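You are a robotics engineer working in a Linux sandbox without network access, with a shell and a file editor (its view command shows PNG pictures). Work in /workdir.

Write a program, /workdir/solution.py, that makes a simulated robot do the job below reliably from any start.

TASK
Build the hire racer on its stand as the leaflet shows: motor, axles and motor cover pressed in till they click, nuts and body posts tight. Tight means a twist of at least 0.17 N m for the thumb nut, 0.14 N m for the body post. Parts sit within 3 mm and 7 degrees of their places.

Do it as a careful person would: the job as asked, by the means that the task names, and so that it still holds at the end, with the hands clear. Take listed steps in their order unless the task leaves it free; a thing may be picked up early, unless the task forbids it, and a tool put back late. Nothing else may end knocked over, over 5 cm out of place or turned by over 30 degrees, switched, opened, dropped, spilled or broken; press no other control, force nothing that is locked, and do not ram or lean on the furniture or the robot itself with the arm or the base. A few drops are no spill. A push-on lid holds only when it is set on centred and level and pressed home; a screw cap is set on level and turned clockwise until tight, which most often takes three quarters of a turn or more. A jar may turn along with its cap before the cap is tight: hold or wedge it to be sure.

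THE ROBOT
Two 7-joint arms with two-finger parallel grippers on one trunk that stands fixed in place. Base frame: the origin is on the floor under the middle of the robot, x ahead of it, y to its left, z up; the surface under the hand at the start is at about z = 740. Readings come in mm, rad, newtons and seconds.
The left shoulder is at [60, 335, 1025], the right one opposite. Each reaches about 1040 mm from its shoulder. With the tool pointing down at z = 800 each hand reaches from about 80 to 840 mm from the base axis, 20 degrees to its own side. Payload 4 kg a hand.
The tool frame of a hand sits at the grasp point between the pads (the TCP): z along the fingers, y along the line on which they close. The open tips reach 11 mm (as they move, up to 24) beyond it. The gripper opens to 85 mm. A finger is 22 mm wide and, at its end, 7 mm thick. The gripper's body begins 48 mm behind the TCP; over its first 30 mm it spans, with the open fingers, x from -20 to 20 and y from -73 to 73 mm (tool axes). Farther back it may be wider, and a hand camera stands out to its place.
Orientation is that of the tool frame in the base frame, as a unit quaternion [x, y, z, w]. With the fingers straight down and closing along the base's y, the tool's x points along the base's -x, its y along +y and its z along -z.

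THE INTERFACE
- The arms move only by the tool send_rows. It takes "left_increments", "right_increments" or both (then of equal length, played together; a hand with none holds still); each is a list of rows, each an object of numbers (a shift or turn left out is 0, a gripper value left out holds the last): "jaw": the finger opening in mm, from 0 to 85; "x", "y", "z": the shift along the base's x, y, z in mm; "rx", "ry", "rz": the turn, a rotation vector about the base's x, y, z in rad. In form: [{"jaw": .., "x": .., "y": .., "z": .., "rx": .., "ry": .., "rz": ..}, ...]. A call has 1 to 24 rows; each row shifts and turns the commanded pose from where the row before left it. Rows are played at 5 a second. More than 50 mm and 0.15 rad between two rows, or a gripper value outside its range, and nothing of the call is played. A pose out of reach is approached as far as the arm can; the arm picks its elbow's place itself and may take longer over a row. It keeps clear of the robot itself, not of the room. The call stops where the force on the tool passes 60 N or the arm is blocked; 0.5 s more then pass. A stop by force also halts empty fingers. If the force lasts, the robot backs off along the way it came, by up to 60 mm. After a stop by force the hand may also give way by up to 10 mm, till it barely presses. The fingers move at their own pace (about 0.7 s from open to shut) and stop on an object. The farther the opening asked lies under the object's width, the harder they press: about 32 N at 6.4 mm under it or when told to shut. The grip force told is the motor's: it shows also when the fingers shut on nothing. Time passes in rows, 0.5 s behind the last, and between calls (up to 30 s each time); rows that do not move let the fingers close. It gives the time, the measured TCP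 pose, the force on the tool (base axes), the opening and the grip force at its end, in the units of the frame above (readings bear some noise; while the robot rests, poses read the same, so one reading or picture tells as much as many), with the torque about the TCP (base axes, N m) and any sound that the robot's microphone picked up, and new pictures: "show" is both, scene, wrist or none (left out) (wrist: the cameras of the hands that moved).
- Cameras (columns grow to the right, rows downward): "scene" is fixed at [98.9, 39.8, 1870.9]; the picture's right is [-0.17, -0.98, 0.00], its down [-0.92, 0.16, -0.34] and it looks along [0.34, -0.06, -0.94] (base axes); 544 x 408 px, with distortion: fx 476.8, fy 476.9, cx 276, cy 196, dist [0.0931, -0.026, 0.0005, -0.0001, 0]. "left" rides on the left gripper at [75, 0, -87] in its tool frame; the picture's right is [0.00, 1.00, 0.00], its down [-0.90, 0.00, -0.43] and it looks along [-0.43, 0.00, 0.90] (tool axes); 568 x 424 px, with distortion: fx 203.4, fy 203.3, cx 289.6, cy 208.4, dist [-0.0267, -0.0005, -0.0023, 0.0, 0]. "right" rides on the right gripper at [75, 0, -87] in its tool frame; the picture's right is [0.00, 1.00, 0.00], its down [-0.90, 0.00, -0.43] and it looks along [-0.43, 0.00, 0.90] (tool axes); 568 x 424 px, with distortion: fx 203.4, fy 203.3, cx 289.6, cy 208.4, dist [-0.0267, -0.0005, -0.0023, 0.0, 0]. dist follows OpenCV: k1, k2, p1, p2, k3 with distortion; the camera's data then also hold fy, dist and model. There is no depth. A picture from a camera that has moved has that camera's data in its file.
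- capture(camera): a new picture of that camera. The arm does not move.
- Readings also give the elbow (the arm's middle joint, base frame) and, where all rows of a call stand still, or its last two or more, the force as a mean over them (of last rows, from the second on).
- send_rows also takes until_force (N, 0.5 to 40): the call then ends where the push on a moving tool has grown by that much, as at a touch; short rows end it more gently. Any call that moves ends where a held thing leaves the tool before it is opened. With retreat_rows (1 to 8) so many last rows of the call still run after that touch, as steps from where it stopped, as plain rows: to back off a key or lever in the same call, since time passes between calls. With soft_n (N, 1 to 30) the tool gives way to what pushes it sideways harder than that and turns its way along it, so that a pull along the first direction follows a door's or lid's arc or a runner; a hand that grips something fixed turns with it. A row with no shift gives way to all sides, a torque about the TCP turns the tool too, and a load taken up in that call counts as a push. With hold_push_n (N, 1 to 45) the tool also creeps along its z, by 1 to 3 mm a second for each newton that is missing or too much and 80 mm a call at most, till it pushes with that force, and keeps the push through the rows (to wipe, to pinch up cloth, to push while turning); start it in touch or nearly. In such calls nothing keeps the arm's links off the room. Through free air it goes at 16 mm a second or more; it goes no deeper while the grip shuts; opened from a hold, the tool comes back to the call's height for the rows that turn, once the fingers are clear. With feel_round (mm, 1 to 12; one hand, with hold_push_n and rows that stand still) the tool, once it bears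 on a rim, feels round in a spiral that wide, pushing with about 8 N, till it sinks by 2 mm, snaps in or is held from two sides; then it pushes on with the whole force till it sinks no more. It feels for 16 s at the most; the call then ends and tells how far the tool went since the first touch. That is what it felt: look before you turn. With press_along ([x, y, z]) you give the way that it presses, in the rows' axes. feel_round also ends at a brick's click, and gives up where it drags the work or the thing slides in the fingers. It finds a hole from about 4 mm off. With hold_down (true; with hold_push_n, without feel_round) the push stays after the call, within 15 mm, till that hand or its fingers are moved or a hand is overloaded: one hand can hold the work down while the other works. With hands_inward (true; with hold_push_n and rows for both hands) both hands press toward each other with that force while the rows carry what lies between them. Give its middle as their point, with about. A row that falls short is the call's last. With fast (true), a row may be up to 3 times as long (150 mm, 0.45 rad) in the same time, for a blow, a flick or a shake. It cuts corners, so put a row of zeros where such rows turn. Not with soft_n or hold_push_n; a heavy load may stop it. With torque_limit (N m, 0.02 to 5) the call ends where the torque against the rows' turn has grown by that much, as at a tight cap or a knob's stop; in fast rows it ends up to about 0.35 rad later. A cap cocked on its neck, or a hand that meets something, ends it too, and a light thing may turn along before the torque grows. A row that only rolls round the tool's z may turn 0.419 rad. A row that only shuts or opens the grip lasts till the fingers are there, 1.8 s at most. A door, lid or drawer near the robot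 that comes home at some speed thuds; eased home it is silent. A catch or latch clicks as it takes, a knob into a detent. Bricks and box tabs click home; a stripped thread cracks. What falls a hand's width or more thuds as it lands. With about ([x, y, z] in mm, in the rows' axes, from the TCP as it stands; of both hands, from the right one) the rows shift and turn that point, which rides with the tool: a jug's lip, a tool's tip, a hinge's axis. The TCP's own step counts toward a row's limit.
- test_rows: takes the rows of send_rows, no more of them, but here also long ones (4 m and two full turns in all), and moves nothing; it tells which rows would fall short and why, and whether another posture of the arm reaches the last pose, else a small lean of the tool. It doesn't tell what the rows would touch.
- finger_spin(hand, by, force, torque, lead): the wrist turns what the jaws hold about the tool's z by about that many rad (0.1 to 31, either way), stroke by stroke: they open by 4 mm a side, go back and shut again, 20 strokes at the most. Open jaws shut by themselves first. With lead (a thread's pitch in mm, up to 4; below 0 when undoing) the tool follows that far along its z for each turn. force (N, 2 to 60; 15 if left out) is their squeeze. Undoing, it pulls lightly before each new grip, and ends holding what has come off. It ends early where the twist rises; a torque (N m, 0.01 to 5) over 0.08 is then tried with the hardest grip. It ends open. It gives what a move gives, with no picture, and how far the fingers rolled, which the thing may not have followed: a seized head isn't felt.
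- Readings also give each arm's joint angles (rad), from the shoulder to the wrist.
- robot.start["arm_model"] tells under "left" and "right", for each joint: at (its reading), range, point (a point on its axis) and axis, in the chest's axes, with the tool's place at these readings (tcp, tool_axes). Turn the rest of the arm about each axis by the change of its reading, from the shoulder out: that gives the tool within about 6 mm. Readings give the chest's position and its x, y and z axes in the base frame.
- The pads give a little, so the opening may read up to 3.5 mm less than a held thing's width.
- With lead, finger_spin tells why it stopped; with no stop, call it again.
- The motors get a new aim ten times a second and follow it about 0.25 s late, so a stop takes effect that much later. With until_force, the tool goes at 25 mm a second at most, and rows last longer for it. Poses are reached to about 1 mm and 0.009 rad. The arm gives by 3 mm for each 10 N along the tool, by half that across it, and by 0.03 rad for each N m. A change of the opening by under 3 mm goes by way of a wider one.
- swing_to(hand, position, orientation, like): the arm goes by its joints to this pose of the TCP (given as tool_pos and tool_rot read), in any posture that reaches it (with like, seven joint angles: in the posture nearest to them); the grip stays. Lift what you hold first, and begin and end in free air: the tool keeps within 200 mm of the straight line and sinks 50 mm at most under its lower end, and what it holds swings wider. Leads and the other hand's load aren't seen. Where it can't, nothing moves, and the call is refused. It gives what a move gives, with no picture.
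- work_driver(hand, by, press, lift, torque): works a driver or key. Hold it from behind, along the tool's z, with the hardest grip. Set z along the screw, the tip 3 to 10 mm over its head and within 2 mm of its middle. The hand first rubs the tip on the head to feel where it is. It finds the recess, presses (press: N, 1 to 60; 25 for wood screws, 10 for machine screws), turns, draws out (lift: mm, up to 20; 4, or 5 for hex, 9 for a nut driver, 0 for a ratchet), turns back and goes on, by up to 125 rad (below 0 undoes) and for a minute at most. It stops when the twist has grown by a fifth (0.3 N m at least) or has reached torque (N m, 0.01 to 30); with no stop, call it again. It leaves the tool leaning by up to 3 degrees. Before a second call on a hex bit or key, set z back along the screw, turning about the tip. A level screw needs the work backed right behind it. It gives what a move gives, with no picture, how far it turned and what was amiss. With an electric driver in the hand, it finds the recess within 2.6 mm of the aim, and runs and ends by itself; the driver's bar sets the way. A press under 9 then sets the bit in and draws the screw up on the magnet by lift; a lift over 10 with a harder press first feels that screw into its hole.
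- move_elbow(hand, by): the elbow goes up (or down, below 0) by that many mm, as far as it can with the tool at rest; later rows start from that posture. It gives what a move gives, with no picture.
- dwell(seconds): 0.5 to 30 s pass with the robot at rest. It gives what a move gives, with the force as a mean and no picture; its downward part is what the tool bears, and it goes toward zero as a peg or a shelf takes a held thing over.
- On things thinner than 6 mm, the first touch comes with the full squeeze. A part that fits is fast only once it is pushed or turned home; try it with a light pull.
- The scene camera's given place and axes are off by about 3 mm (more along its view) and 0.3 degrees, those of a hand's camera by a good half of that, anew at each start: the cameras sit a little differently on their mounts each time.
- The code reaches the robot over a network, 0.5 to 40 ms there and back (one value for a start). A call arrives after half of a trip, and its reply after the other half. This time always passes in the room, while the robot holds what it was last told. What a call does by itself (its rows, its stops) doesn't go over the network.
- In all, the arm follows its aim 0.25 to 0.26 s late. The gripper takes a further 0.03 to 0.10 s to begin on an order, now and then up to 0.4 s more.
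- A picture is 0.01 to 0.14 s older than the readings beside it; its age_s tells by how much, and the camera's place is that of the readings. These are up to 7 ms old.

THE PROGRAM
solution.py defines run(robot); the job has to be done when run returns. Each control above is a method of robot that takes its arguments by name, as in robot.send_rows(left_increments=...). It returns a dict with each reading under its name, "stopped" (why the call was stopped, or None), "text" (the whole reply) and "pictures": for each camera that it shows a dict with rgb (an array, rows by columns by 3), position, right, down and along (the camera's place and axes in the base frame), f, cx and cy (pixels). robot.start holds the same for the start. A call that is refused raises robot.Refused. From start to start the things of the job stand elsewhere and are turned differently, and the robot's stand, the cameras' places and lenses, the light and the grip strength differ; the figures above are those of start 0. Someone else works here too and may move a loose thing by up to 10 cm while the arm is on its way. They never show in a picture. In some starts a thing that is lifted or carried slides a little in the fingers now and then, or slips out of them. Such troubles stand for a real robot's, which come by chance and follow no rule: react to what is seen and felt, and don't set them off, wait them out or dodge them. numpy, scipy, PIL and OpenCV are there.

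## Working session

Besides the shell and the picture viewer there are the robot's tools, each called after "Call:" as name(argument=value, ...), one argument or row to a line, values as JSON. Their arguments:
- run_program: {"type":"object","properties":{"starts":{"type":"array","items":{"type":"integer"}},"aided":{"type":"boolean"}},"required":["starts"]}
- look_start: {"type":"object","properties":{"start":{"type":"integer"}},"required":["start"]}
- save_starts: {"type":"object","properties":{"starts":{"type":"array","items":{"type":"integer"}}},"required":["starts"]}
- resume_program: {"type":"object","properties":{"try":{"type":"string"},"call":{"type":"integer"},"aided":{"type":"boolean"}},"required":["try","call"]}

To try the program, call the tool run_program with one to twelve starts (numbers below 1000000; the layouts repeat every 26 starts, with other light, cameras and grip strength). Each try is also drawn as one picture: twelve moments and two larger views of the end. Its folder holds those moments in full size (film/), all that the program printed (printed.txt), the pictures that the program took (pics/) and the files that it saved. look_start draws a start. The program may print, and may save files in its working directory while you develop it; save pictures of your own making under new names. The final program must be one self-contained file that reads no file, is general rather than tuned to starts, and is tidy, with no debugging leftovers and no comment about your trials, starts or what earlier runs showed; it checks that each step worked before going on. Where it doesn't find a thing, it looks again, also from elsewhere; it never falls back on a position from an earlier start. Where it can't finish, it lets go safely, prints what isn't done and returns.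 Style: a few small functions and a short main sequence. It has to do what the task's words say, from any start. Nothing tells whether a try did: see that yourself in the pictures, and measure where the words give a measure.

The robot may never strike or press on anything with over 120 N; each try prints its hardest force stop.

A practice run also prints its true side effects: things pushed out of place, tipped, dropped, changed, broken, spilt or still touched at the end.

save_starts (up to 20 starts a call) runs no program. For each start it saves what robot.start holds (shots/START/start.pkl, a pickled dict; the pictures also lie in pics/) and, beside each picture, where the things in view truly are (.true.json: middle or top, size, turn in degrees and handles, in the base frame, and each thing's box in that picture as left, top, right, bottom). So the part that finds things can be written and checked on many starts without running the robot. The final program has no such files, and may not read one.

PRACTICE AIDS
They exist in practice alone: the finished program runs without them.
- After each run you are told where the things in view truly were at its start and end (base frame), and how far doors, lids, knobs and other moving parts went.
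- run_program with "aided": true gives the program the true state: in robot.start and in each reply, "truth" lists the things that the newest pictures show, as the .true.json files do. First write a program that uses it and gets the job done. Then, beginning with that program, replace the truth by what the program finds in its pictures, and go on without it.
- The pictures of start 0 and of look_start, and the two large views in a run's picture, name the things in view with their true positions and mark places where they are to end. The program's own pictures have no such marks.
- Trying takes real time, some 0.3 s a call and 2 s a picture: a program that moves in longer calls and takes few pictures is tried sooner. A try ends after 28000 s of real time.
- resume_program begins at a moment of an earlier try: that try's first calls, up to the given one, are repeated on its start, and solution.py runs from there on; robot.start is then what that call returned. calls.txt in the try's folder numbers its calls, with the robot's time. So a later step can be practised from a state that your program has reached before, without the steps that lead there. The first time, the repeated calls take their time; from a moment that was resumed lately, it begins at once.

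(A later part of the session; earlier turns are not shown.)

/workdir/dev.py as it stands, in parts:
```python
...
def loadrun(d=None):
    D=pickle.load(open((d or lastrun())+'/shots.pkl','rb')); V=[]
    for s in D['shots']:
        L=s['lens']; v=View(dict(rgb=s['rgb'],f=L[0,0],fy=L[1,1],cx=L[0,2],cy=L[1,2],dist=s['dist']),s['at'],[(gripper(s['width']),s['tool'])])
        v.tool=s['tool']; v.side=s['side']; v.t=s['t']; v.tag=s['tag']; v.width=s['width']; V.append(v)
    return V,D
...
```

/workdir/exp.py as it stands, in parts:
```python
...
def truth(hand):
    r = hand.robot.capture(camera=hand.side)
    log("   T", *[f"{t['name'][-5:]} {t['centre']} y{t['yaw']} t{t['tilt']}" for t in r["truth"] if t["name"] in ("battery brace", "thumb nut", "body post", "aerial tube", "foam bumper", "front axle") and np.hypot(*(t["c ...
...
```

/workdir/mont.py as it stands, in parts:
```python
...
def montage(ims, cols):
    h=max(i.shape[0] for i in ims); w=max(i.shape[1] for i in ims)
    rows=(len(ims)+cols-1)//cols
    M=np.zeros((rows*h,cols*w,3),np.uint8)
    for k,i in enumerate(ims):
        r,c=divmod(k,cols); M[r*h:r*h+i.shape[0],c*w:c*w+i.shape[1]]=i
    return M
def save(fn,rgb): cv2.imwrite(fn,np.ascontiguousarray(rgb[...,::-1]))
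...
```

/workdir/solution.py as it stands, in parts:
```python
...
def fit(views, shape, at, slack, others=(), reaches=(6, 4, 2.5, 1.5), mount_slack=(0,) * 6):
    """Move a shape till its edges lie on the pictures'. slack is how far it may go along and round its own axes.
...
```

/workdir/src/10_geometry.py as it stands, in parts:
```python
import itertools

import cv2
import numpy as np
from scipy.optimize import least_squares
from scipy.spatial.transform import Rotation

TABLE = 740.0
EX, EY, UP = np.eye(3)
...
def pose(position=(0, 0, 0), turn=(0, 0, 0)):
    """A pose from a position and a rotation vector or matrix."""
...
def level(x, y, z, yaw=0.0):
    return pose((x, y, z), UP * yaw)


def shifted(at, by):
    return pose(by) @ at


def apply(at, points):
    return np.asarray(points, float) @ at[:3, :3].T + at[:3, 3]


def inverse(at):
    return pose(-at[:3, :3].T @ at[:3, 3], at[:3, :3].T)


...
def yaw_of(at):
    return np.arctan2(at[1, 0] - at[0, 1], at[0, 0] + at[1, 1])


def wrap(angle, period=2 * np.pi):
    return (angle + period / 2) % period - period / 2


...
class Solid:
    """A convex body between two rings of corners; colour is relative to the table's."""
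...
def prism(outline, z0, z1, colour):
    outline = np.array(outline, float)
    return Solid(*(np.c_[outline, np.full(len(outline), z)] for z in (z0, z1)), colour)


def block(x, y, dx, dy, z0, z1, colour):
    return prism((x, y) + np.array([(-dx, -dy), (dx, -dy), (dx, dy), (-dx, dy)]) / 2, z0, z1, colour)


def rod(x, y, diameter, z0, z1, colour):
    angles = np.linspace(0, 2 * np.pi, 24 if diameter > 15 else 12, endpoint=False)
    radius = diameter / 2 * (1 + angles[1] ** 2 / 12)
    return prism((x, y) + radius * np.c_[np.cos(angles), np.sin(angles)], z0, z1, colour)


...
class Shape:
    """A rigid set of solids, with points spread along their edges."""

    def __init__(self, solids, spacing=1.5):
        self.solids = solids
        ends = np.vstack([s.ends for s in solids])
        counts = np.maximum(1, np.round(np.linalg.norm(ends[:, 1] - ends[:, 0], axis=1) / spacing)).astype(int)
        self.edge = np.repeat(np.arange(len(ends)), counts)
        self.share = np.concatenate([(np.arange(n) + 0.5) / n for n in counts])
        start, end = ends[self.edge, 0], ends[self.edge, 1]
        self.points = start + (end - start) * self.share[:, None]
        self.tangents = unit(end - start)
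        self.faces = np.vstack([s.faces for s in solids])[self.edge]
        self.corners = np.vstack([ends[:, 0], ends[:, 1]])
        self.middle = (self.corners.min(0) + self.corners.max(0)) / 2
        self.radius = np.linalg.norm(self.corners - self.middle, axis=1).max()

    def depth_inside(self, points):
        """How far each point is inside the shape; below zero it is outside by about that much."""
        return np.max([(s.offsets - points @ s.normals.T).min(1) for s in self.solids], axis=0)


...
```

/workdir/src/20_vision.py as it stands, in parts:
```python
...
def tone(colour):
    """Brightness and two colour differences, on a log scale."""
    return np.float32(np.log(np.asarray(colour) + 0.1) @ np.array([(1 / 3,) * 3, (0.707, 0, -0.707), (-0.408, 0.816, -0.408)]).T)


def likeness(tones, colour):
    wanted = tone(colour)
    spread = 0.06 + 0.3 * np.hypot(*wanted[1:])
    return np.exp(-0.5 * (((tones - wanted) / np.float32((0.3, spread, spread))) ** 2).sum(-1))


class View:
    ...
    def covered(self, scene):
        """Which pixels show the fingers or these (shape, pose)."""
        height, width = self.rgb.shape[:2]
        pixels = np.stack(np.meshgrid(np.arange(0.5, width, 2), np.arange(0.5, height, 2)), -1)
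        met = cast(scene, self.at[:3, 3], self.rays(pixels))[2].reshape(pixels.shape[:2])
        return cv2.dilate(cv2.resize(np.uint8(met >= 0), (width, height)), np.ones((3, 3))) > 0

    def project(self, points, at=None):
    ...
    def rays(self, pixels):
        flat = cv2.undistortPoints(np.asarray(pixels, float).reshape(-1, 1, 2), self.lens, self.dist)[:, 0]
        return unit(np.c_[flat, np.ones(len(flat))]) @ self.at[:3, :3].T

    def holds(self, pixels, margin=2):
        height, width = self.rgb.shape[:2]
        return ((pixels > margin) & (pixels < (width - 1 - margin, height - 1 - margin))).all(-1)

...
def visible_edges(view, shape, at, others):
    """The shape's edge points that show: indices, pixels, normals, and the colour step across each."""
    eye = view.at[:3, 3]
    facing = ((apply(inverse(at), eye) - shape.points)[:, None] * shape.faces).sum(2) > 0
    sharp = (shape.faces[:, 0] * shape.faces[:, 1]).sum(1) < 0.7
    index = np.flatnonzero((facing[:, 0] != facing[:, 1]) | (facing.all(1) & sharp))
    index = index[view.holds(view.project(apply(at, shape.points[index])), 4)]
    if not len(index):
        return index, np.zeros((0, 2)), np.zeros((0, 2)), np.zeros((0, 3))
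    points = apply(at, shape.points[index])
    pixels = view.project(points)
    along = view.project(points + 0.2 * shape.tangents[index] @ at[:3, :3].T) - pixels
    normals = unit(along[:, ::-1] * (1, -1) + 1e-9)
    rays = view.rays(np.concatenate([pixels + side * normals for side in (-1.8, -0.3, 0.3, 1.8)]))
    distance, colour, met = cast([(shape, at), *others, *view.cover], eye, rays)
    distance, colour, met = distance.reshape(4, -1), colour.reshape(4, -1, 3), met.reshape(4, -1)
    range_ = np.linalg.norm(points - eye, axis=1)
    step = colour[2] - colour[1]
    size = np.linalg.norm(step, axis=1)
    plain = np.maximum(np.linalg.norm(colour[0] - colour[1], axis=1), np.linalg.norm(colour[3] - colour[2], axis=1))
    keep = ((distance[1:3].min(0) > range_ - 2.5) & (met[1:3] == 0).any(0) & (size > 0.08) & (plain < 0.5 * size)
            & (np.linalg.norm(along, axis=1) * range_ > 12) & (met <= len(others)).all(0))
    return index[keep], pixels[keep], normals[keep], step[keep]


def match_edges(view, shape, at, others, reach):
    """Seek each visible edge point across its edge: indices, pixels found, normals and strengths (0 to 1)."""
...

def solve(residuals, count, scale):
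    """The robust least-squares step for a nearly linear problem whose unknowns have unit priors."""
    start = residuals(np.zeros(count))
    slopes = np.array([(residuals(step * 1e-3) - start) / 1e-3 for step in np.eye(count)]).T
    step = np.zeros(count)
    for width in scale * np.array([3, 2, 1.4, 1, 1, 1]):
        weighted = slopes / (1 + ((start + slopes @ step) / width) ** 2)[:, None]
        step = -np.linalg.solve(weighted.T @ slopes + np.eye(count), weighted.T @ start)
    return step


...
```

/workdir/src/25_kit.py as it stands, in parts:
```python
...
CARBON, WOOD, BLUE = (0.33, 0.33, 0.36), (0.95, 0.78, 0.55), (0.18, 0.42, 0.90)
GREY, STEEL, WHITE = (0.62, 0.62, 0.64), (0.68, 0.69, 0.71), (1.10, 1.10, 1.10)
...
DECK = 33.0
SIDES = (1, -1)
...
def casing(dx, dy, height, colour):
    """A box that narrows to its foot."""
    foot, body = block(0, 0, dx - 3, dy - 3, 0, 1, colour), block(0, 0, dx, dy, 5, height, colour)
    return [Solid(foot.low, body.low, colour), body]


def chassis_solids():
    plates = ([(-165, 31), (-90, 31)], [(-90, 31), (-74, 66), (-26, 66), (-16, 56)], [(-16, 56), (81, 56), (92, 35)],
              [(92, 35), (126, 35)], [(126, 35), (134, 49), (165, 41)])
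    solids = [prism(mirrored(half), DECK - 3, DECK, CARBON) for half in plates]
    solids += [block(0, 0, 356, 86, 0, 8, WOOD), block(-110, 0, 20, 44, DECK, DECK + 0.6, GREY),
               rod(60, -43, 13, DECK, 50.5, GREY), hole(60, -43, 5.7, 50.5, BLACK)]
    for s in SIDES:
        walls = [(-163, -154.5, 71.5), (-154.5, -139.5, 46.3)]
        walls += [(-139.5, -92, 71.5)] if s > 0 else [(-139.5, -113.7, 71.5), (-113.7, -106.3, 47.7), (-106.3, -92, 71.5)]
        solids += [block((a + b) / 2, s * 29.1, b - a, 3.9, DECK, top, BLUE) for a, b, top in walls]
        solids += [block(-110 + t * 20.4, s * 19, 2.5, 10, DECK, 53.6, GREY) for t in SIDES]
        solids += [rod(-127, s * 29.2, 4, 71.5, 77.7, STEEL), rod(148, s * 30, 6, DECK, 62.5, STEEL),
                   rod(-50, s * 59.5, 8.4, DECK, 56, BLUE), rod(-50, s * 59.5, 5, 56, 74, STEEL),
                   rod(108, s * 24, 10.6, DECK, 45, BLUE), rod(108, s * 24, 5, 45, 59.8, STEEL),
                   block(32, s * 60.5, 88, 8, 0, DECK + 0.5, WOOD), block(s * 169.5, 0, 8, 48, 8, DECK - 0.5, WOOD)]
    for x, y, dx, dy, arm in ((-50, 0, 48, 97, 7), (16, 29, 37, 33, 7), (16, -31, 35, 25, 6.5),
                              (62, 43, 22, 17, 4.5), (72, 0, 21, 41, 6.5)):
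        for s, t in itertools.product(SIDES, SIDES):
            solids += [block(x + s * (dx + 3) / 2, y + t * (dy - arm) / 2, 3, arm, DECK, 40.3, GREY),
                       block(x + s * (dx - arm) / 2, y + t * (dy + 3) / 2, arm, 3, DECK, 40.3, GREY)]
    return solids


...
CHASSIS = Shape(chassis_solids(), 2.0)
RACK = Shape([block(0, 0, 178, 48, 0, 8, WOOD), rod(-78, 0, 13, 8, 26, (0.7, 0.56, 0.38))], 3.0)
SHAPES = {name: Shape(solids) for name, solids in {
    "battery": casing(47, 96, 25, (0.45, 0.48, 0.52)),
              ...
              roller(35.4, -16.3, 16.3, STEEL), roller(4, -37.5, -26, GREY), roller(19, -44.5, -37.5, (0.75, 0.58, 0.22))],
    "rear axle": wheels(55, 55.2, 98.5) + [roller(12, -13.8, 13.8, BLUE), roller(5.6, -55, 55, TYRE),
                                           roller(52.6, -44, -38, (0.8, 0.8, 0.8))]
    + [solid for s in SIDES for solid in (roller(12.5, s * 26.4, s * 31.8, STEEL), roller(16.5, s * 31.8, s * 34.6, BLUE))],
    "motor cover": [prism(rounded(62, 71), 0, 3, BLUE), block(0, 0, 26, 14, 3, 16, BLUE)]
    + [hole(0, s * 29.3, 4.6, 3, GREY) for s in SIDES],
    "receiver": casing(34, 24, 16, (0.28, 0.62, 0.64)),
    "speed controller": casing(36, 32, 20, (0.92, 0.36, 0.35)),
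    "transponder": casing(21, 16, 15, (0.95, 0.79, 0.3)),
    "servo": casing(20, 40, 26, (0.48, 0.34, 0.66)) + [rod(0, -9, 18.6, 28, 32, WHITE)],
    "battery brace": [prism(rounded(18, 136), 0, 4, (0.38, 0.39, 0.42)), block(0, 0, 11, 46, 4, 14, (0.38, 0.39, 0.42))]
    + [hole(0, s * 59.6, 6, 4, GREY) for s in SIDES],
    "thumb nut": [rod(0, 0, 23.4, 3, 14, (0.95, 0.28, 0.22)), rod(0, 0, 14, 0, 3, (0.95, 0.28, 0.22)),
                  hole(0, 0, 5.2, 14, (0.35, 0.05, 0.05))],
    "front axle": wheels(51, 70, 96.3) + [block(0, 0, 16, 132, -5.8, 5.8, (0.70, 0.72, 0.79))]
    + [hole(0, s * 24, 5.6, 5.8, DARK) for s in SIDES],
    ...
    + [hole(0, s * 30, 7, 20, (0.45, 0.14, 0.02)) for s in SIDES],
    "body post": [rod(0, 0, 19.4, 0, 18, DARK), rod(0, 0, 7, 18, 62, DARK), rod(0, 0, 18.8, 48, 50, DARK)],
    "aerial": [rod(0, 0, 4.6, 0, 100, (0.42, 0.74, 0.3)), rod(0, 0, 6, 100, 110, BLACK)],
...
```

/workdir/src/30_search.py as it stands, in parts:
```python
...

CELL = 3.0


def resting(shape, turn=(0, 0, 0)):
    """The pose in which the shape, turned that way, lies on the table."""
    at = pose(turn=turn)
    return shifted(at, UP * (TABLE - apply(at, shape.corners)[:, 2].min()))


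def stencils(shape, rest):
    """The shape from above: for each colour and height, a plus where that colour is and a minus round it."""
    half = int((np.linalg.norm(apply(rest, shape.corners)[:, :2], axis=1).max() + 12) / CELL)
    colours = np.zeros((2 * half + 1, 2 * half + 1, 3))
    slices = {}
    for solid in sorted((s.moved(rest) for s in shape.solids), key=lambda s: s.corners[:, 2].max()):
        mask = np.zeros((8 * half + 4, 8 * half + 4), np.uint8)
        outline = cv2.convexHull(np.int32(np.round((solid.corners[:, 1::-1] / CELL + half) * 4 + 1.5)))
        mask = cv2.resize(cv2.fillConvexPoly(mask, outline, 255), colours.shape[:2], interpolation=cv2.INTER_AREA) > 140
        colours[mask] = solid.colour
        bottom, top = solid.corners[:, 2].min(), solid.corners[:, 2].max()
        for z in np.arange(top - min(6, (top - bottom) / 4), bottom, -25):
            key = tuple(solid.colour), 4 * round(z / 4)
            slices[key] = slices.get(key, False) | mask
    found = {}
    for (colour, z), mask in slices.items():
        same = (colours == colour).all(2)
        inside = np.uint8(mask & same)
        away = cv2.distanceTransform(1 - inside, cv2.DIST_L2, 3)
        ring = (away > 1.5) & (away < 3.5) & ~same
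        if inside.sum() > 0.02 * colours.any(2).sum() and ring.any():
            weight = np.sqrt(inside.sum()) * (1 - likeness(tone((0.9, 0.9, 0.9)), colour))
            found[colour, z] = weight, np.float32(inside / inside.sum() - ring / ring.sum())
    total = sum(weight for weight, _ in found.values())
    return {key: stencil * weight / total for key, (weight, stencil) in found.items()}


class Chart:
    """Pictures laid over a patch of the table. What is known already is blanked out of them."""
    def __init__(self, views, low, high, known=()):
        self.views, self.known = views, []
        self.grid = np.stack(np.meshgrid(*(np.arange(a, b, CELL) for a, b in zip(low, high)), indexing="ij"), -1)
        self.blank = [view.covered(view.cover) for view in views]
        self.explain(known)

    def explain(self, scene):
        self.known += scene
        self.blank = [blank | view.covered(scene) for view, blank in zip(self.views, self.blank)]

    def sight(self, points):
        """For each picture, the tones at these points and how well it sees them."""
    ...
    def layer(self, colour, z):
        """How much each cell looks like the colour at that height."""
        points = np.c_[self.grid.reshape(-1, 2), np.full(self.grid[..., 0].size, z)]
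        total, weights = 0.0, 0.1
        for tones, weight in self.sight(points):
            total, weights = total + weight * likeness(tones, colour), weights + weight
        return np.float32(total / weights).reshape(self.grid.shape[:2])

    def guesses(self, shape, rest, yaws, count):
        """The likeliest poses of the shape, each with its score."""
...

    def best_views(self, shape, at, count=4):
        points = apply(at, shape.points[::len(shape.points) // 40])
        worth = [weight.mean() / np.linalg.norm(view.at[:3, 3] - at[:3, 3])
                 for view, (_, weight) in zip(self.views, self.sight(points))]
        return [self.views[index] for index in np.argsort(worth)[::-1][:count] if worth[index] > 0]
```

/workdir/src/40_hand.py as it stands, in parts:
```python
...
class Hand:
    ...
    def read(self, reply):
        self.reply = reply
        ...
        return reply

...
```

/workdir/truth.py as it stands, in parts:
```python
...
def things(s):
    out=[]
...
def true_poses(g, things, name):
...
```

View /workdir/v/a.png

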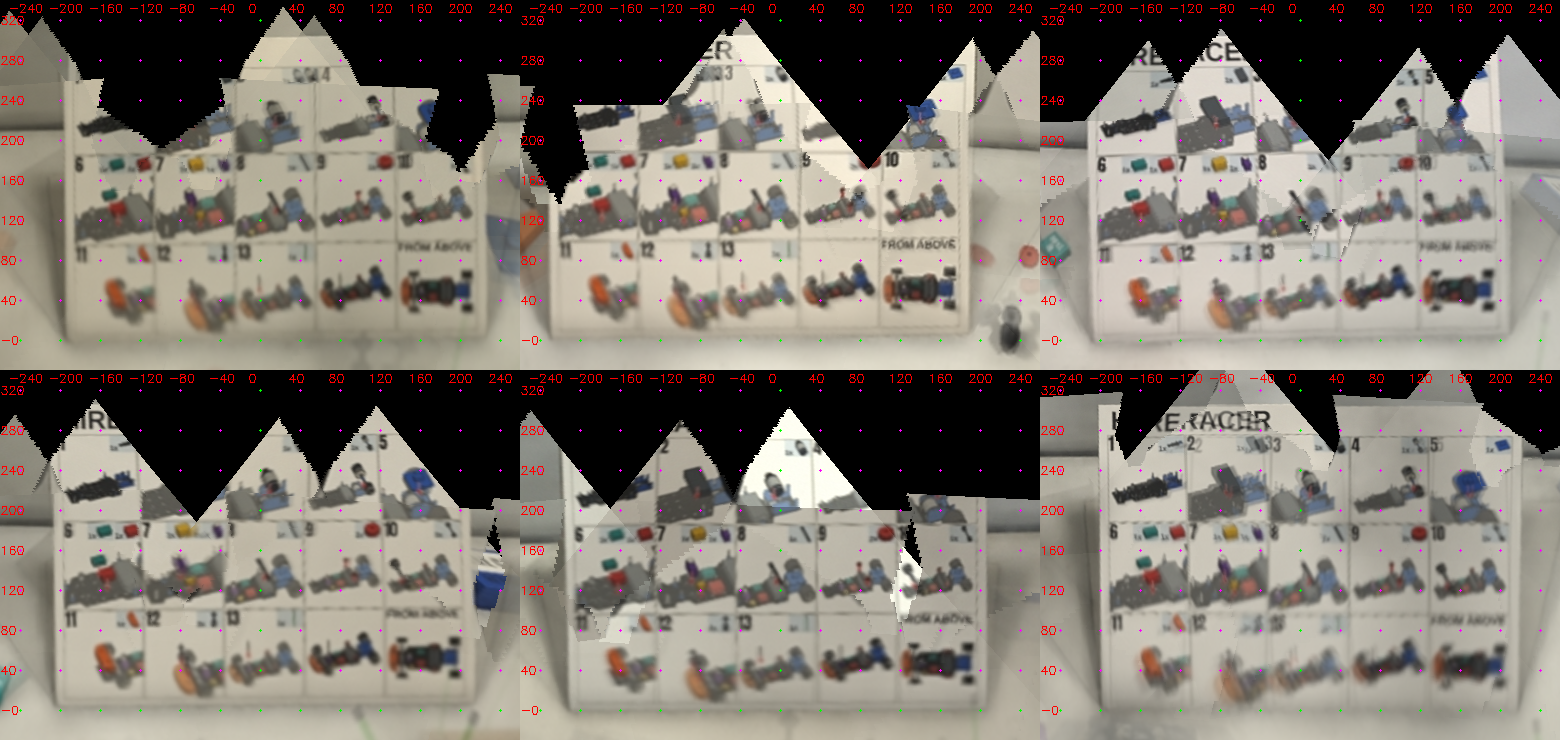

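```bash
cd /workdir && python3 - <<'E'
p='src/25_kit.py'; s=open(p).read()
s=s.replace('''SHAPES = {''','''LEAN = np.radians(28)
LEAFLET = Shape([Solid(*(np.array([(0, y, 0), (305 * np.sin(LEAN), y, 305 * np.cos(LEAN)), (170, y, 0)])
                         for y in (-212, 212)), WHITE)], 4.0)
SHAPES = {''')
open(p,'w').write(s)
p='src/30_search.py'; s=open(p).read()
s=s.replace('''        self.explain(known)
''','''        self.explain(list(known))
''')
s=s.replace('''    def best_views(''','''    def keep_to_table(self):
        """Blank out the floor, and return the table top as a shape."""
        _, patches, sizes, _ = cv2.connectedComponentsWithStats(np.uint8(self.layer(BARE, TABLE) > 0.7))
        hull = cv2.convexHull(np.float32(self.grid[patches == 1 + sizes[1:, 4].argmax()]))
        top = Shape([prism(cv2.approxPolyDP(hull, 5, True)[:, 0], TABLE - 1, TABLE, BARE)], 100)
        self.blank = [blank | ~view.covered([(top, np.eye(4))]) for view, blank in zip(self.views, self.blank)]
        return top

    def best_views(''')
s=s.replace("tone((0.9, 0.9, 0.9))","tone(BARE)").replace("CELL = 3.0\n","CELL = 3.0\nBARE = (0.9, 0.9, 0.9)\n")
s+='''

def sheet_print(chart, foot, across):
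    """The print on a sheet that leans back from this foot: how well the pictures agree on it, and its shade."""
    y, up = np.meshgrid(across, np.arange(15.0, 220, 6))
    total = squares = count = 0
    for tones, weight in chart.sight(apply(foot, np.c_[up.ravel() * np.sin(LEAN), y.ravel(), up.ravel() * np.cos(LEAN)])):
        seen = np.float32(weight > 0).reshape(y.shape)
        shade = tones[:, 0].reshape(y.shape) * seen
        shade = seen * (shade - cv2.blur(shade, (7, 7)) / (cv2.blur(seen, (7, 7)) + 1e-3))
        shade /= np.sqrt(cv2.blur(shade ** 2, (7, 7)) + 0.01)
        total, squares, count = total + shade, squares + shade ** 2, count + seen
    return ((total ** 2 - squares) / np.maximum(count * (count - 1), 2)).mean(0), (total / np.maximum(count, 1)).mean(0)


def find_leaflet(chart):
    """The leaflet's pose: its plane by agreement of the pictures, its middle by the lines between its panels."""
    def trial(x, yaw):
        across = np.arange(-560.0, 561, 6)
        agreement = np.convolve(np.minimum(sheet_print(chart, level(x, 0, TABLE, yaw), across)[0], 0.35), np.ones(67), "same")
        return agreement.max(), x, yaw, across[agreement.argmax()]

    _, x, yaw, _ = max(trial(x, yaw) for x in range(500, 940, 8) for yaw in np.radians(np.arange(-12, 13, 3)))
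    _, x, yaw, y = max(trial(x + dx, yaw + turn) for dx in range(-6, 7, 3) for turn in np.radians(np.arange(-2, 3)))
    foot, across = level(x, 0, TABLE, yaw) @ pose((0, y, 0)), np.arange(-250.0, 251, 2)
    shade = sheet_print(chart, foot, across)[1]
    y = min(range(-35, 36), key=lambda y: np.interp(y + np.linspace(-202, 202, 6), across, shade).sum())
    return foot @ pose((0, y, 0))
'''
open(p,'w').write(s)
E
cat > t.py <<'E'
from dev import *
from truth import *
import time
PER={"battery":180,"motor":360,"rear axle":360,"motor cover":180,"receiver":180,"speed controller":180,"transponder":180,"servo":360,"battery brace":180,"thumb nut":1,"front axle":180,"bumper":360,"body post":1,"aerial":1}
L=[]
for s in map(int,sys.argv[1:]):
    V,D=loadrun(f'runs/009_start{s}'); T=things(s); t0=time.time()
    C=Chart(V,(150,-750),(1000,750))
    lf=find_leaflet(C); top=C.keep_to_table(); C.explain([(LEAFLET,lf)])
    G=C.guesses(CHASSIS,resting(CHASSIS),np.radians(np.arange(0,360,5)),3)
    car,share,_=fit(C.best_views(CHASSIS,G[0][1]),CHASSIS,G[0][1],(5,5,0,0,0,.05))
    print(s,'leaf',lf[:2,3],round(np.degrees(yaw_of(lf))),'car',car[:2,3],round(np.degrees(yaw_of(car)),1),round(share,2),np.round([g[0] for g in G],2),'table',top.corners.min(0)[:2],top.corners.max(0)[:2])
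    C.explain([(CHASSIS,car)]); line=[]
    for n in ("rear axle","front axle","battery","bumper","motor cover","motor","battery brace","speed controller","servo","receiver","transponder","thumb nut","thumb nut","body post","body post","aerial"):
        sh=SHAPES[n]; tp=true_poses(globals(),T,n)
        rest=resting(sh)
        if n=='aerial': rest=shifted(rest,UP*8)
        G=C.guesses(sh,rest,np.radians(np.arange(0,PER[n],min(15,350/sh.radius))),4); out=[]
        for v,a in G:
            a,share,_=fit(C.best_views(sh,a),sh,a,(5,5,0,0,0,.1*(PER[n]>1)),C.known,reaches=(3,2,1.5))
            e=min(np.linalg.norm(a[:2,3]-t[:2,3]) for t in tp); ey=np.degrees(wrap(yaw_of(a)-yaw_of(tp[0]),np.radians(PER[n])))
            out.append((v*share,v,share,e,ey,a))
        out.sort(key=lambda o:-o[0]); b=out[0]
        wrong=[o for o in out if o[3]>8 or abs(o[4])>15]
        line.append(f"{n[-5:]} {b[1]:.2f}/{b[2]:.2f}"+(f"({b[3]:.0f},{b[4]:.0f})" if b[3]>4.5 or abs(b[4])>4 else "")+(f"[{wrong[0][0]/b[0]:.2f}]" if wrong and wrong[0][0]>.7*b[0] else ""))
        C.explain([(sh,b[5])])
    print('   ',' '.join(line),round(time.time()-t0))
    L.append(np.uint8(255*C.layer(BARE,TABLE))[::-1,::-1,None].repeat(3,2))
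save(f'v/{"a" if sys.argv[1]=="0" else "b"}.png',montage(L,3))
E
export OMP_NUM_THREADS=1 OPENBLAS_NUM_THREADS=1; python3 t.py 0 1 2 3 4 5 > /tmp/a.txt & python3 t.py 6 7 8 9 10 11 > /tmp/b.txt; wait; cat /tmp/a.txt /tmp/b.txt
```

```text
0 leaf [ 698.22 -101.98] -1 car [519.42 -50.84] 90.0 0.59 [0.42 0.27 0.26] table [ 291. -750.] [993. 555.]
     axle 0.50/0.77[0.90]  axle 0.47/0.56 ttery 0.31/0.76 umper 0.70/0.89 cover 0.50/0.86 motor 0.18/0.64 brace 0.46/0.72 oller 0.37/0.71[0.76] servo 0.42/0.81 eiver 0.43/0.82 onder 0.48/0.71(2,-7)[0.71] b nut 0.54/0.73 b nut 0.40/0.75  post 0.48/0.78  post 0.41/0.64 erial 0.18/0.10(381,-0)[1.00] 28
1 leaf [731.11 101.61] 5 car [567.02  49.55] 89.5 0.53 [0.34 0.2  0.2 ] table [ 339. -750.] [999. 654.]
     axle 0.48/0.79[0.86]  axle 0.44/0.52 ttery 0.21/0.20(24,48)[1.00] umper 0.72/0.87 cover 0.64/0.93 motor 0.18/0.69[0.72] brace 0.46/0.83 oller 0.31/0.88 servo 0.35/0.73 eiver 0.45/0.89 onder 0.52/0.83[0.71] b nut 0.43/0.77 b nut 0.36/0.73  post 0.47/0.66  post 0.40/0.62 erial 0.19/0.50 27
2 leaf [665.35 132.7 ] 8 car [468.69  51.39] 90.2 0.52 [0.41 0.25 0.23] table [ 240. -723.] [936. 648.]
     axle 0.45/0.69[0.88]  axle 0.48/0.52 ttery 0.35/0.50 umper 0.67/0.53 cover 0.56/0.73 motor 0.18/0.59[0.70] brace 0.35/0.54 oller 0.37/0.48[0.85] servo 0.42/0.69(5,2) eiver 0.32/0.54(1,11) onder 0.48/0.47(1,-89)[1.00] b nut 0.46/0.84 b nut 0.38/0.70  post 0.36/0.65  post 0.37/0.54 erial 0.33/0.14(251,-0)[1.00] 26
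3 leaf [765.85  21.97] 3 car [570.31  47.29] 89.8 0.56 [0.41 0.25 0.24] table [ 342. -558.] [999. 654.]
     axle 0.48/0.50[0.77]  axle 0.45/0.71 ttery 0.27/0.81(5,0) umper 0.77/0.97 cover 0.49/0.61 motor 0.21/0.65[0.78] brace 0.41/0.87 oller 0.42/0.84(5,1)[0.76] servo 0.34/0.79 eiver 0.40/0.99 onder 0.50/0.73[0.73] b nut 0.63/0.56 b nut 0.42/0.61  post 0.43/0.60  post 0.43/0.63 erial 0.24/0.75 26
4 leaf [757.2  21.6] -11 car [566.9   49.41] 91.0 0.48 [0.4  0.24 0.24] table [ 336. -564.] [999. 654.]
     axle 0.45/0.67[0.78]  axle 0.45/0.49 ttery 0.33/0.89 umper 0.69/0.85 cover 0.39/0.64(5,0) motor 0.18/0.62 brace 0.53/0.56 oller 0.37/0.74 servo 0.50/0.83 eiver 0.40/0.76 onder 0.52/0.74 b nut 0.46/0.75 b nut 0.33/0.64  post 0.53/0.58  post 0.43/0.58(5,0) erial 0.50/0.03(523,-0)[1.00] 27
5 leaf [788.33 -48.4 ] -9 car [568.12 -49.12] 89.4 0.49 [0.36 0.24 0.22] table [ 339. -750.] [999. 555.]
     axle 0.49/0.73[0.81]  axle 0.46/0.60 ttery 0.26/0.65 umper 0.73/0.80 cover 0.51/0.67 motor 0.19/0.84 brace 0.48/0.83 oller 0.39/0.87 servo 0.31/0.69 eiver 0.42/0.84 onder 0.35/0.79 b nut 0.41/0.71 b nut 0.36/0.71  post 0.43/0.80  post 0.36/0.61 erial 0.39/0.24(196,0)[1.00] 26
6 leaf [774.55 -72.96] 2 car [568.73   0.31] 89.6 0.52 [0.4  0.25 0.24] table [ 339. -747.] [999. 606.]
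     axle 0.50/0.75[0.80]  axle 0.44/0.62 ttery 0.29/0.93 umper 0.74/0.89 cover 0.57/0.74 motor 0.17/0.78 brace 0.53/0.81 oller 0.43/0.95 servo 0.35/0.76 eiver 0.43/0.97 onder 0.50/0.77(2,-7)[0.76] b nut 0.54/0.78 b nut 0.42/0.74  post 0.46/0.79  post 0.37/0.59 erial 0.26/0.65 28
7 leaf [ 791.89 -101.61] 5 car [568.91 -50.1 ] 90.2 0.64 [0.38 0.25 0.24] table [ 339. -666.] [999. 555.]
     axle 0.49/0.84[0.77]  axle 0.49/0.77 ttery 0.29/0.94 umper 0.78/0.99 cover 0.65/0.92 motor 0.20/0.87 brace 0.48/0.92 oller 0.37/0.89 servo 0.40/0.92 eiver 0.38/0.81 onder 0.57/0.86 b nut 0.50/0.92 b nut 0.46/0.91  post 0.47/0.74  post 0.45/0.74 erial 0.16/0.87 27
8 leaf [784.3   54.59] 7 car [570.74  -1.56] 89.7 0.43 [0.34 0.21 0.2 ] table [ 303. -750.] [999. 603.]
     axle 0.48/0.68(5,1)[0.86]  axle 0.49/0.49 ttery 0.22/0.27(8,16)[1.00] umper 0.73/0.63 cover 0.48/0.54 motor 0.14/0.81 brace 0.46/0.67 oller 0.27/0.58[0.72] servo 0.43/0.71 eiver 0.50/0.83 onder 0.46/0.61[0.81] b nut 0.43/0.80(6,0) b nut 0.31/0.63(5,0)  post 0.32/0.56  post 0.26/0.47(7,-0) erial 0.39/0.16(145,0)[1.00] 27
9 leaf [ 782.42 -159.9 ] -2 car [568.66 -99.62] 90.1 0.62 [0.39 0.25 0.23] table [ 339. -708.] [999. 504.]
     axle 0.47/0.80[0.76]  axle 0.52/0.77 ttery 0.34/0.88 umper 0.72/0.89 cover 0.44/0.86 motor 0.18/0.78[0.78] brace 0.50/0.76 oller 0.32/0.57[0.78] servo 0.39/0.59 eiver 0.42/0.79 onder 0.49/0.54(2,-80)[1.00] b nut 0.57/0.97 b nut 0.53/0.90  post 0.43/0.80  post 0.43/0.77 erial 0.13/0.84 27
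10 leaf [601. -90.] 0 car [ 417.9  -100.93] 90.3 0.46 [0.39 0.25 0.21] table [ 192. -708.] [999. 504.]
     axle 0.49/0.68[0.91]  axle 0.48/0.55 ttery 0.29/0.69 umper 0.74/0.75 cover 0.59/0.66 motor 0.28/0.65[0.79] brace 0.51/0.68 oller 0.40/0.74[0.70] servo 0.41/0.93 eiver 0.40/0.69 onder 0.46/0.70[0.76] b nut 0.49/0.62 b nut 0.44/0.68  post 0.47/0.66  post 0.33/0.48 erial 0.21/0.10(410,0)[1.00] 26
11 leaf [ 778.97 -112.98] 1 car [568.11 -51.02] 89.9 0.61 [0.41 0.26 0.26] table [ 339. -657.] [999. 558.]
     axle 0.46/0.82[0.82]  axle 0.49/0.62 ttery 0.37/0.80 umper 0.79/0.82 cover 0.48/0.67 motor 0.17/0.83 brace 0.52/0.93 oller 0.38/0.68 servo 0.35/0.69 eiver 0.42/0.86 onder 0.53/0.49(2,6)[0.97] b nut 0.51/0.89 b nut 0.45/0.84  post 0.48/0.83  post 0.35/0.53(7,-0) erial 0.30/0.82 25
```

```bash
cd /workdir && cat > t2.py <<'E'
from dev import *
from truth import *
L=[]
for s in (1,8):
    V,D=loadrun(f'runs/009_start{s}'); T=things(s); a=true_poses(globals(),T,'battery')[0]
    for v in V:
        c=v.project(a[None,:3,3]+UP*20)[0]
        if v.holds(c,10): L.append(cv2.resize(cv2.getRectSubPix(v.rgb.astype(np.uint8),(90,90),tuple(c)),None,fx=2,fy=2))
im=cv2.imread('v/a.png')[...,::-1]
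save('v/c.png',montage([montage(L,8),im],1)[:1000])
E
python3 t2.py
```

```text
(no output)
```

View /workdir/v/c.png

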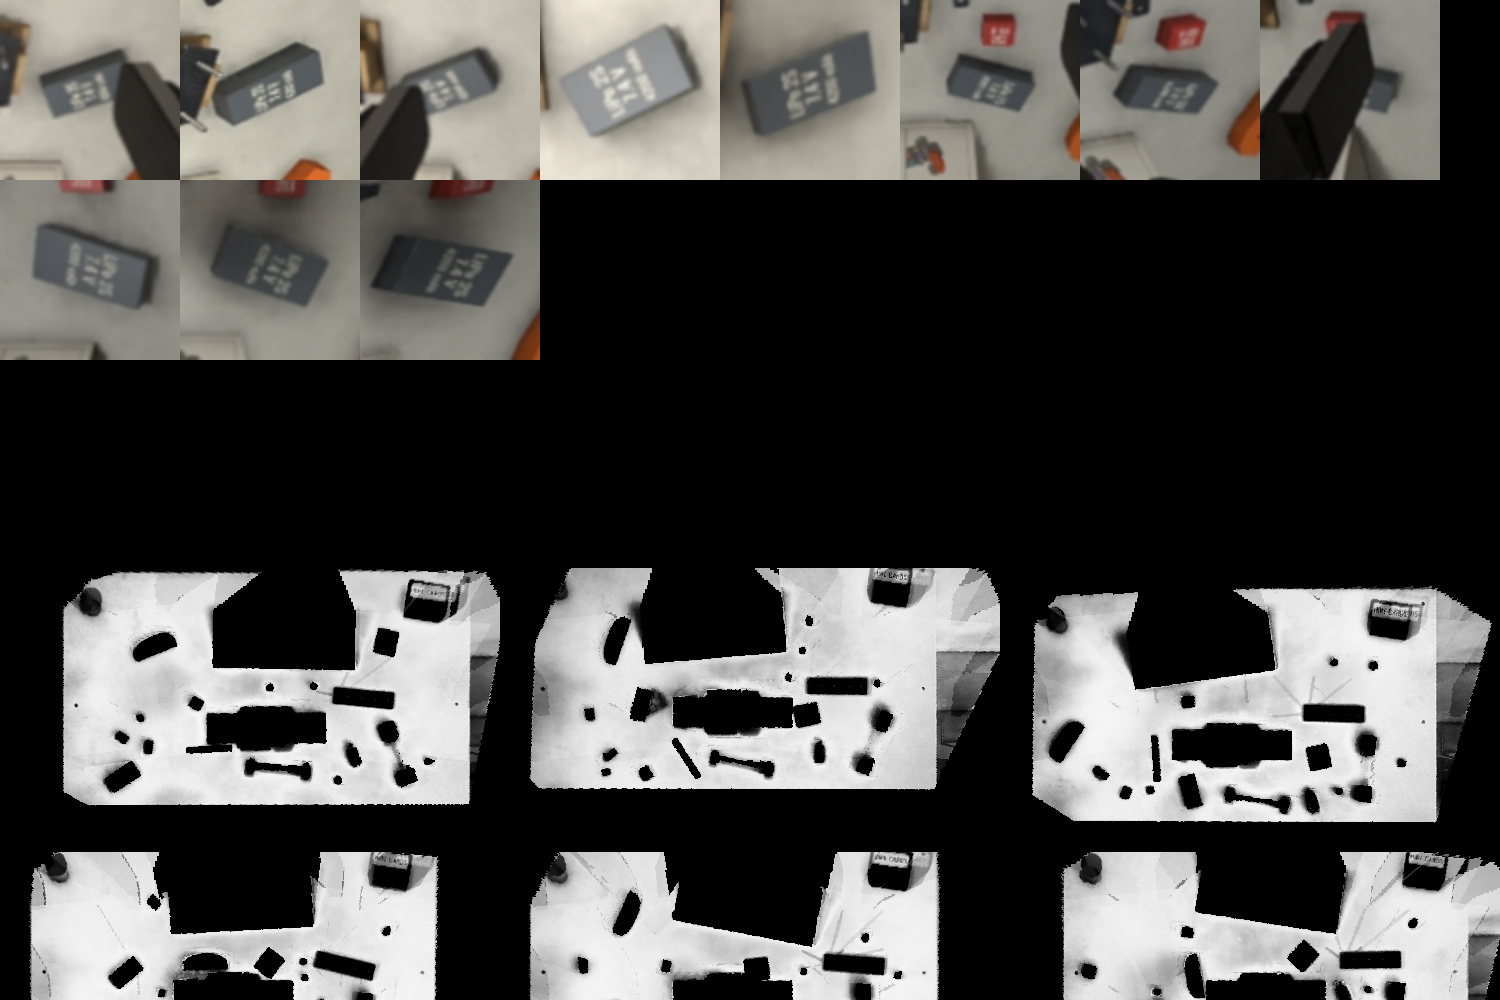

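```bash
cd /workdir
python3 - <<'E'
p='src/10_geometry.py'; s=open(p).read()
s=s.replace("import itertools\n","import copy\nimport itertools\n")
s=s.replace('''"""A rigid set of solids, with points spread along their edges."""''','''"""A rigid set of solids, with points spread along their edges; marks are where a picture shows those points."""''')
s=s.replace('''        self.edge = np.repeat(np.arange(len(ends)), counts)
        self.share = np.concatenate([(np.arange(n) + 0.5) / n for n in counts])
        start, end = ends[self.edge, 0], ends[self.edge, 1]
        self.points = start + (end - start) * self.share[:, None]
''','''        edge = np.repeat(np.arange(len(ends)), counts)
        start, end = ends[edge, 0], ends[edge, 1]
        self.points = self.marks = start + (end - start) * np.concatenate([(np.arange(n) + 0.5) / n for n in counts])[:, None]
''').replace("solids])[self.edge]","solids])[edge]").replace("np.vstack([ends[:, 0], ends[:, 1]])","np.vstack([s.corners for s in solids])")
s=s.replace("from scipy.optimize import least_squares\n","")
open(p,'w').write(s)
p='src/20_vision.py'; s=open(p).read()
s=s.replace('''    wanted = tone(colour)
    spread = 0.06 + 0.3 * np.hypot(*wanted[1:])
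    return np.exp(-0.5 * (((tones - wanted) / np.float32((0.3, spread, spread))) ** 2).sum(-1))''','''    """From 0 to 1, with more allowance for shade than for glare."""
    wanted = tone(colour)
    off = tones - wanted
    spread = 0.04 + 0.3 * float(np.hypot(*wanted[1:]))
    return np.exp(-0.5 * (np.maximum(off[..., 0] / 0.3, off[..., 0] / -0.45) ** 2 + (off[..., 1:] ** 2).sum(-1) / spread ** 2))''')
s=s.replace('''    index = np.flatnonzero((facing[:, 0] != facing[:, 1]) | (facing.all(1) & sharp))''','''    index = np.flatnonzero(((facing[:, 0] != facing[:, 1]) | (facing.all(1) & sharp)) & np.isfinite(shape.marks[:, 0]))''')
s=s.replace('''    return index[keep], pixels[keep], normals[keep], step[keep]''','''    return index[keep], view.project(apply(at, shape.marks[index[keep]])), normals[keep], step[keep]''')
a=s.index('def solve(')
s=s[:a]+'''def solve(residuals, so_far, scale):
    """The robust least-squares step for a nearly linear problem whose unknowns have unit priors."""
    step, prior = np.zeros(len(so_far)), np.eye(len(so_far))
    start = residuals(step)
    slopes = np.array([(residuals(axis * 1e-3) - start) / 1e-3 for axis in prior]).T
    for width in scale * np.array([3, 2, 1.4, 1, 1, 1]):
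        weighted = slopes / (1 + ((start + slopes @ step) / width) ** 2)[:, None]
        step = -np.linalg.solve(weighted.T @ slopes + prior, weighted.T @ start + so_far)
    return step


def fit(views, shape, at, slack, others=(), reaches=(5, 3, 2, 1.5), pivot=np.eye(4), mount_slack=(0,) * 6):
    """Move a shape till its edges lie on the pictures'; return its pose and the share of edges borne out.

    slack is how far it may go along and round the axes of pivot, mount_slack the same for the views' camera.
    """
    slack = np.r_[slack, mount_slack]
    free = np.flatnonzero(slack)
    so_far, share = np.zeros(len(free)), 0.0

    def changes(step):
        twist = np.zeros(12)
        twist[free] = step * slack[free]
        return pivot @ pose(twist[:3], twist[3:6]) @ inverse(pivot), pose(twist[6:9], twist[9:])

    for reach in reaches:
        matches = [match_edges(view, shape, at, others, reach) for view in views]
        strength = np.concatenate([np.zeros(0)] + [match[3] for match in matches])
        if (strength > 0.3).sum() < 8:
            return at, 0.0

        def residuals(step):
            move, adjust = changes(step)
            return np.concatenate([
                ((view.project(apply(at @ move, shape.marks[index]), view.at @ adjust) - pixels) * normals).sum(1)
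                for view, (index, pixels, normals, _) in zip(views, matches)]) * strength

        step = solve(residuals, so_far, reach / 5)
        share = np.mean((strength > 0.3) & (np.abs(residuals(step)) < 0.9 * strength))
        move, adjust = changes(step)
        at, so_far = at @ move, so_far + step
        for view in views:
            view.at = view.at @ adjust
    return at, share


def as_seen(view, shape, at, others):
    """A copy of the shape with its marks where this picture shows its edges."""
    index, pixels, _, strength = match_edges(view, shape, at, others, 2.5)
    index, pixels, eye = index[strength > 0.3], pixels[strength > 0.3], view.at[:3, 3]
    seen = copy.copy(shape)
    seen.marks = np.full_like(shape.points, np.nan)
    if len(index):
        range_ = np.linalg.norm(apply(at, shape.points[index]) - eye, axis=1, keepdims=True)
        seen.marks[index] = apply(inverse(at), eye + view.rays(pixels) * range_)
    return seen
'''
open(p,'w').write(s)
p='src/25_kit.py'; s=open(p).read()
s=s.replace("solids += [block(0, 0, 356, 86, 0, 8, WOOD), block(-110","solids += [block(-110")
s=s.replace(''', rod(108, s * 24, 5, 45, 59.8, STEEL),
                   block(32, s * 60.5, 88, 8, 0, DECK + 0.5, WOOD), block(s * 169.5, 0, 8, 48, 8, DECK - 0.5, WOOD)]''',''', rod(108, s * 24, 5, 45, 59.8, STEEL)]''')
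s=s.replace('''RACK = ''','''STAND = Shape([block(0, 0, 356, 86, 0, 8, WOOD)] + [block(32, s * 60.5, 88, 8, 0, DECK + 0.5, WOOD) for s in SIDES]
              + [block(s * 169.5, 0, 8, 48, 8, DECK - 0.5, WOOD) for s in SIDES], 2.0)
BOTH = Shape(STAND.solids + CHASSIS.solids, 2.0)
RACK = ''')
s=s.replace('''    foot, body = block(0, 0, dx - 3, dy - 3, 0, 1, colour), block(0, 0, dx, dy, 5, height, colour)
    return [Solid(foot.low, body.low, colour), body]''','''    foot, body = block(0, 0, dx - 3, dy - 3, 0, height, colour), block(0, 0, dx, dy, 5, height - 0.7, colour)
    return [Solid(foot.low, body.low, colour), body]''')
open(p,'w').write(s)
E
cat inhand.py; grep -h "tight\|by table\|placed" runs/010_start0/log.txt | head -12 | cut -c1-170
```

```text
from dev import *
DOWN = pose(turn=np.diag([-1.0, 1.0, -1.0]))
exec(open('explib.py').read().split('def fmt')[0])
def fmt(a): return np.round(np.r_[a[:3, 3], np.degrees(Rotation.from_matrix(a[:3, :3]).as_rotvec())], 2).tolist()
car=level(520,-50,740,np.pi/2)
def sets(runs=('010_start0','010_start26','010_start52')):
    for r in runs:
        V,D=loadrun('runs/'+r)
        for name in P:
            W=[v for v in V if v.tag==name][:4]
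            if len(W)<4 or (r=='010_start0' and name=='receiver'): continue
            best=None
            for y in P[name][1]:
                g=level(0,0,0,np.radians(y))@DOWN; a=W[1].tool@inverse(g); a=level(a[0,3],a[1,3],740+REST.get(name,0),yaw_of(a))
                for dy in (0,10,-10) if name=='battery brace' else (0,):
                    b,sh,_=fit([W[0]],SHAPES[name],a@pose((0,dy,0)),(3,3,0,0,0,.05),[(CHASSIS,car)])
                    if best is None or sh>best[0]: best=(sh,b)
            b,sh,_=fit([W[1]],SHAPES[name],best[1],(3,3,0,0,0,.05),[(CHASSIS,car)])
            yield r,name,W,best[1],b
  tight [0.42, 0.06, 0.11, -0.12, -0.22, 0.29] 0.53 free [0.29, -1.05, -0.88, -0.22, -0.39, 0.17] 0.69
  by table fit [0.61, -0.29, 0.11, -0.15, -0.21, -0.21]
battery placed [0.57, -0.66, -0.92, 0.64, -0.11, -0.08] 0.98
  tight [-0.19, 0.81, -0.12, 0.07, -0.13, -0.27] 0.6 free [-0.1, 0.11, 0.52, -0.51, -0.18, -0.5] 0.59
  by table fit [-0.48, 0.35, -0.12, 0.09, -0.13, -0.13]
motor placed [0.16, -1.1, 1.39, -0.64, 0.19, -0.09] 0.6
  tight [-0.2, -0.6, 0.2, 0.35, 0.05, 0.07] 0.61 free [-0.21, -0.76, 0.79, 0.45, 0.06, 0.06] 0.66
  by table fit [-0.1, -0.38, 0.2, 0.36, 0.05, 0.07]
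rear axle placed [0.47, 0.18, 0.75, -0.05, 0.4, -0.42] 0.66
  tight [1.11, 0.0, -1.22, -0.16, -0.03, 0.0] 0.56 free [0.52, -0.0, -1.59, -0.17, -0.81, 0.17] 0.6
  by table fit [0.45, -0.66, -1.22, -0.16, -0.02, -0.03]
motor cover placed [0.29, 0.23, 0.09, -0.02, -1.46, -0.04] 0.62
```

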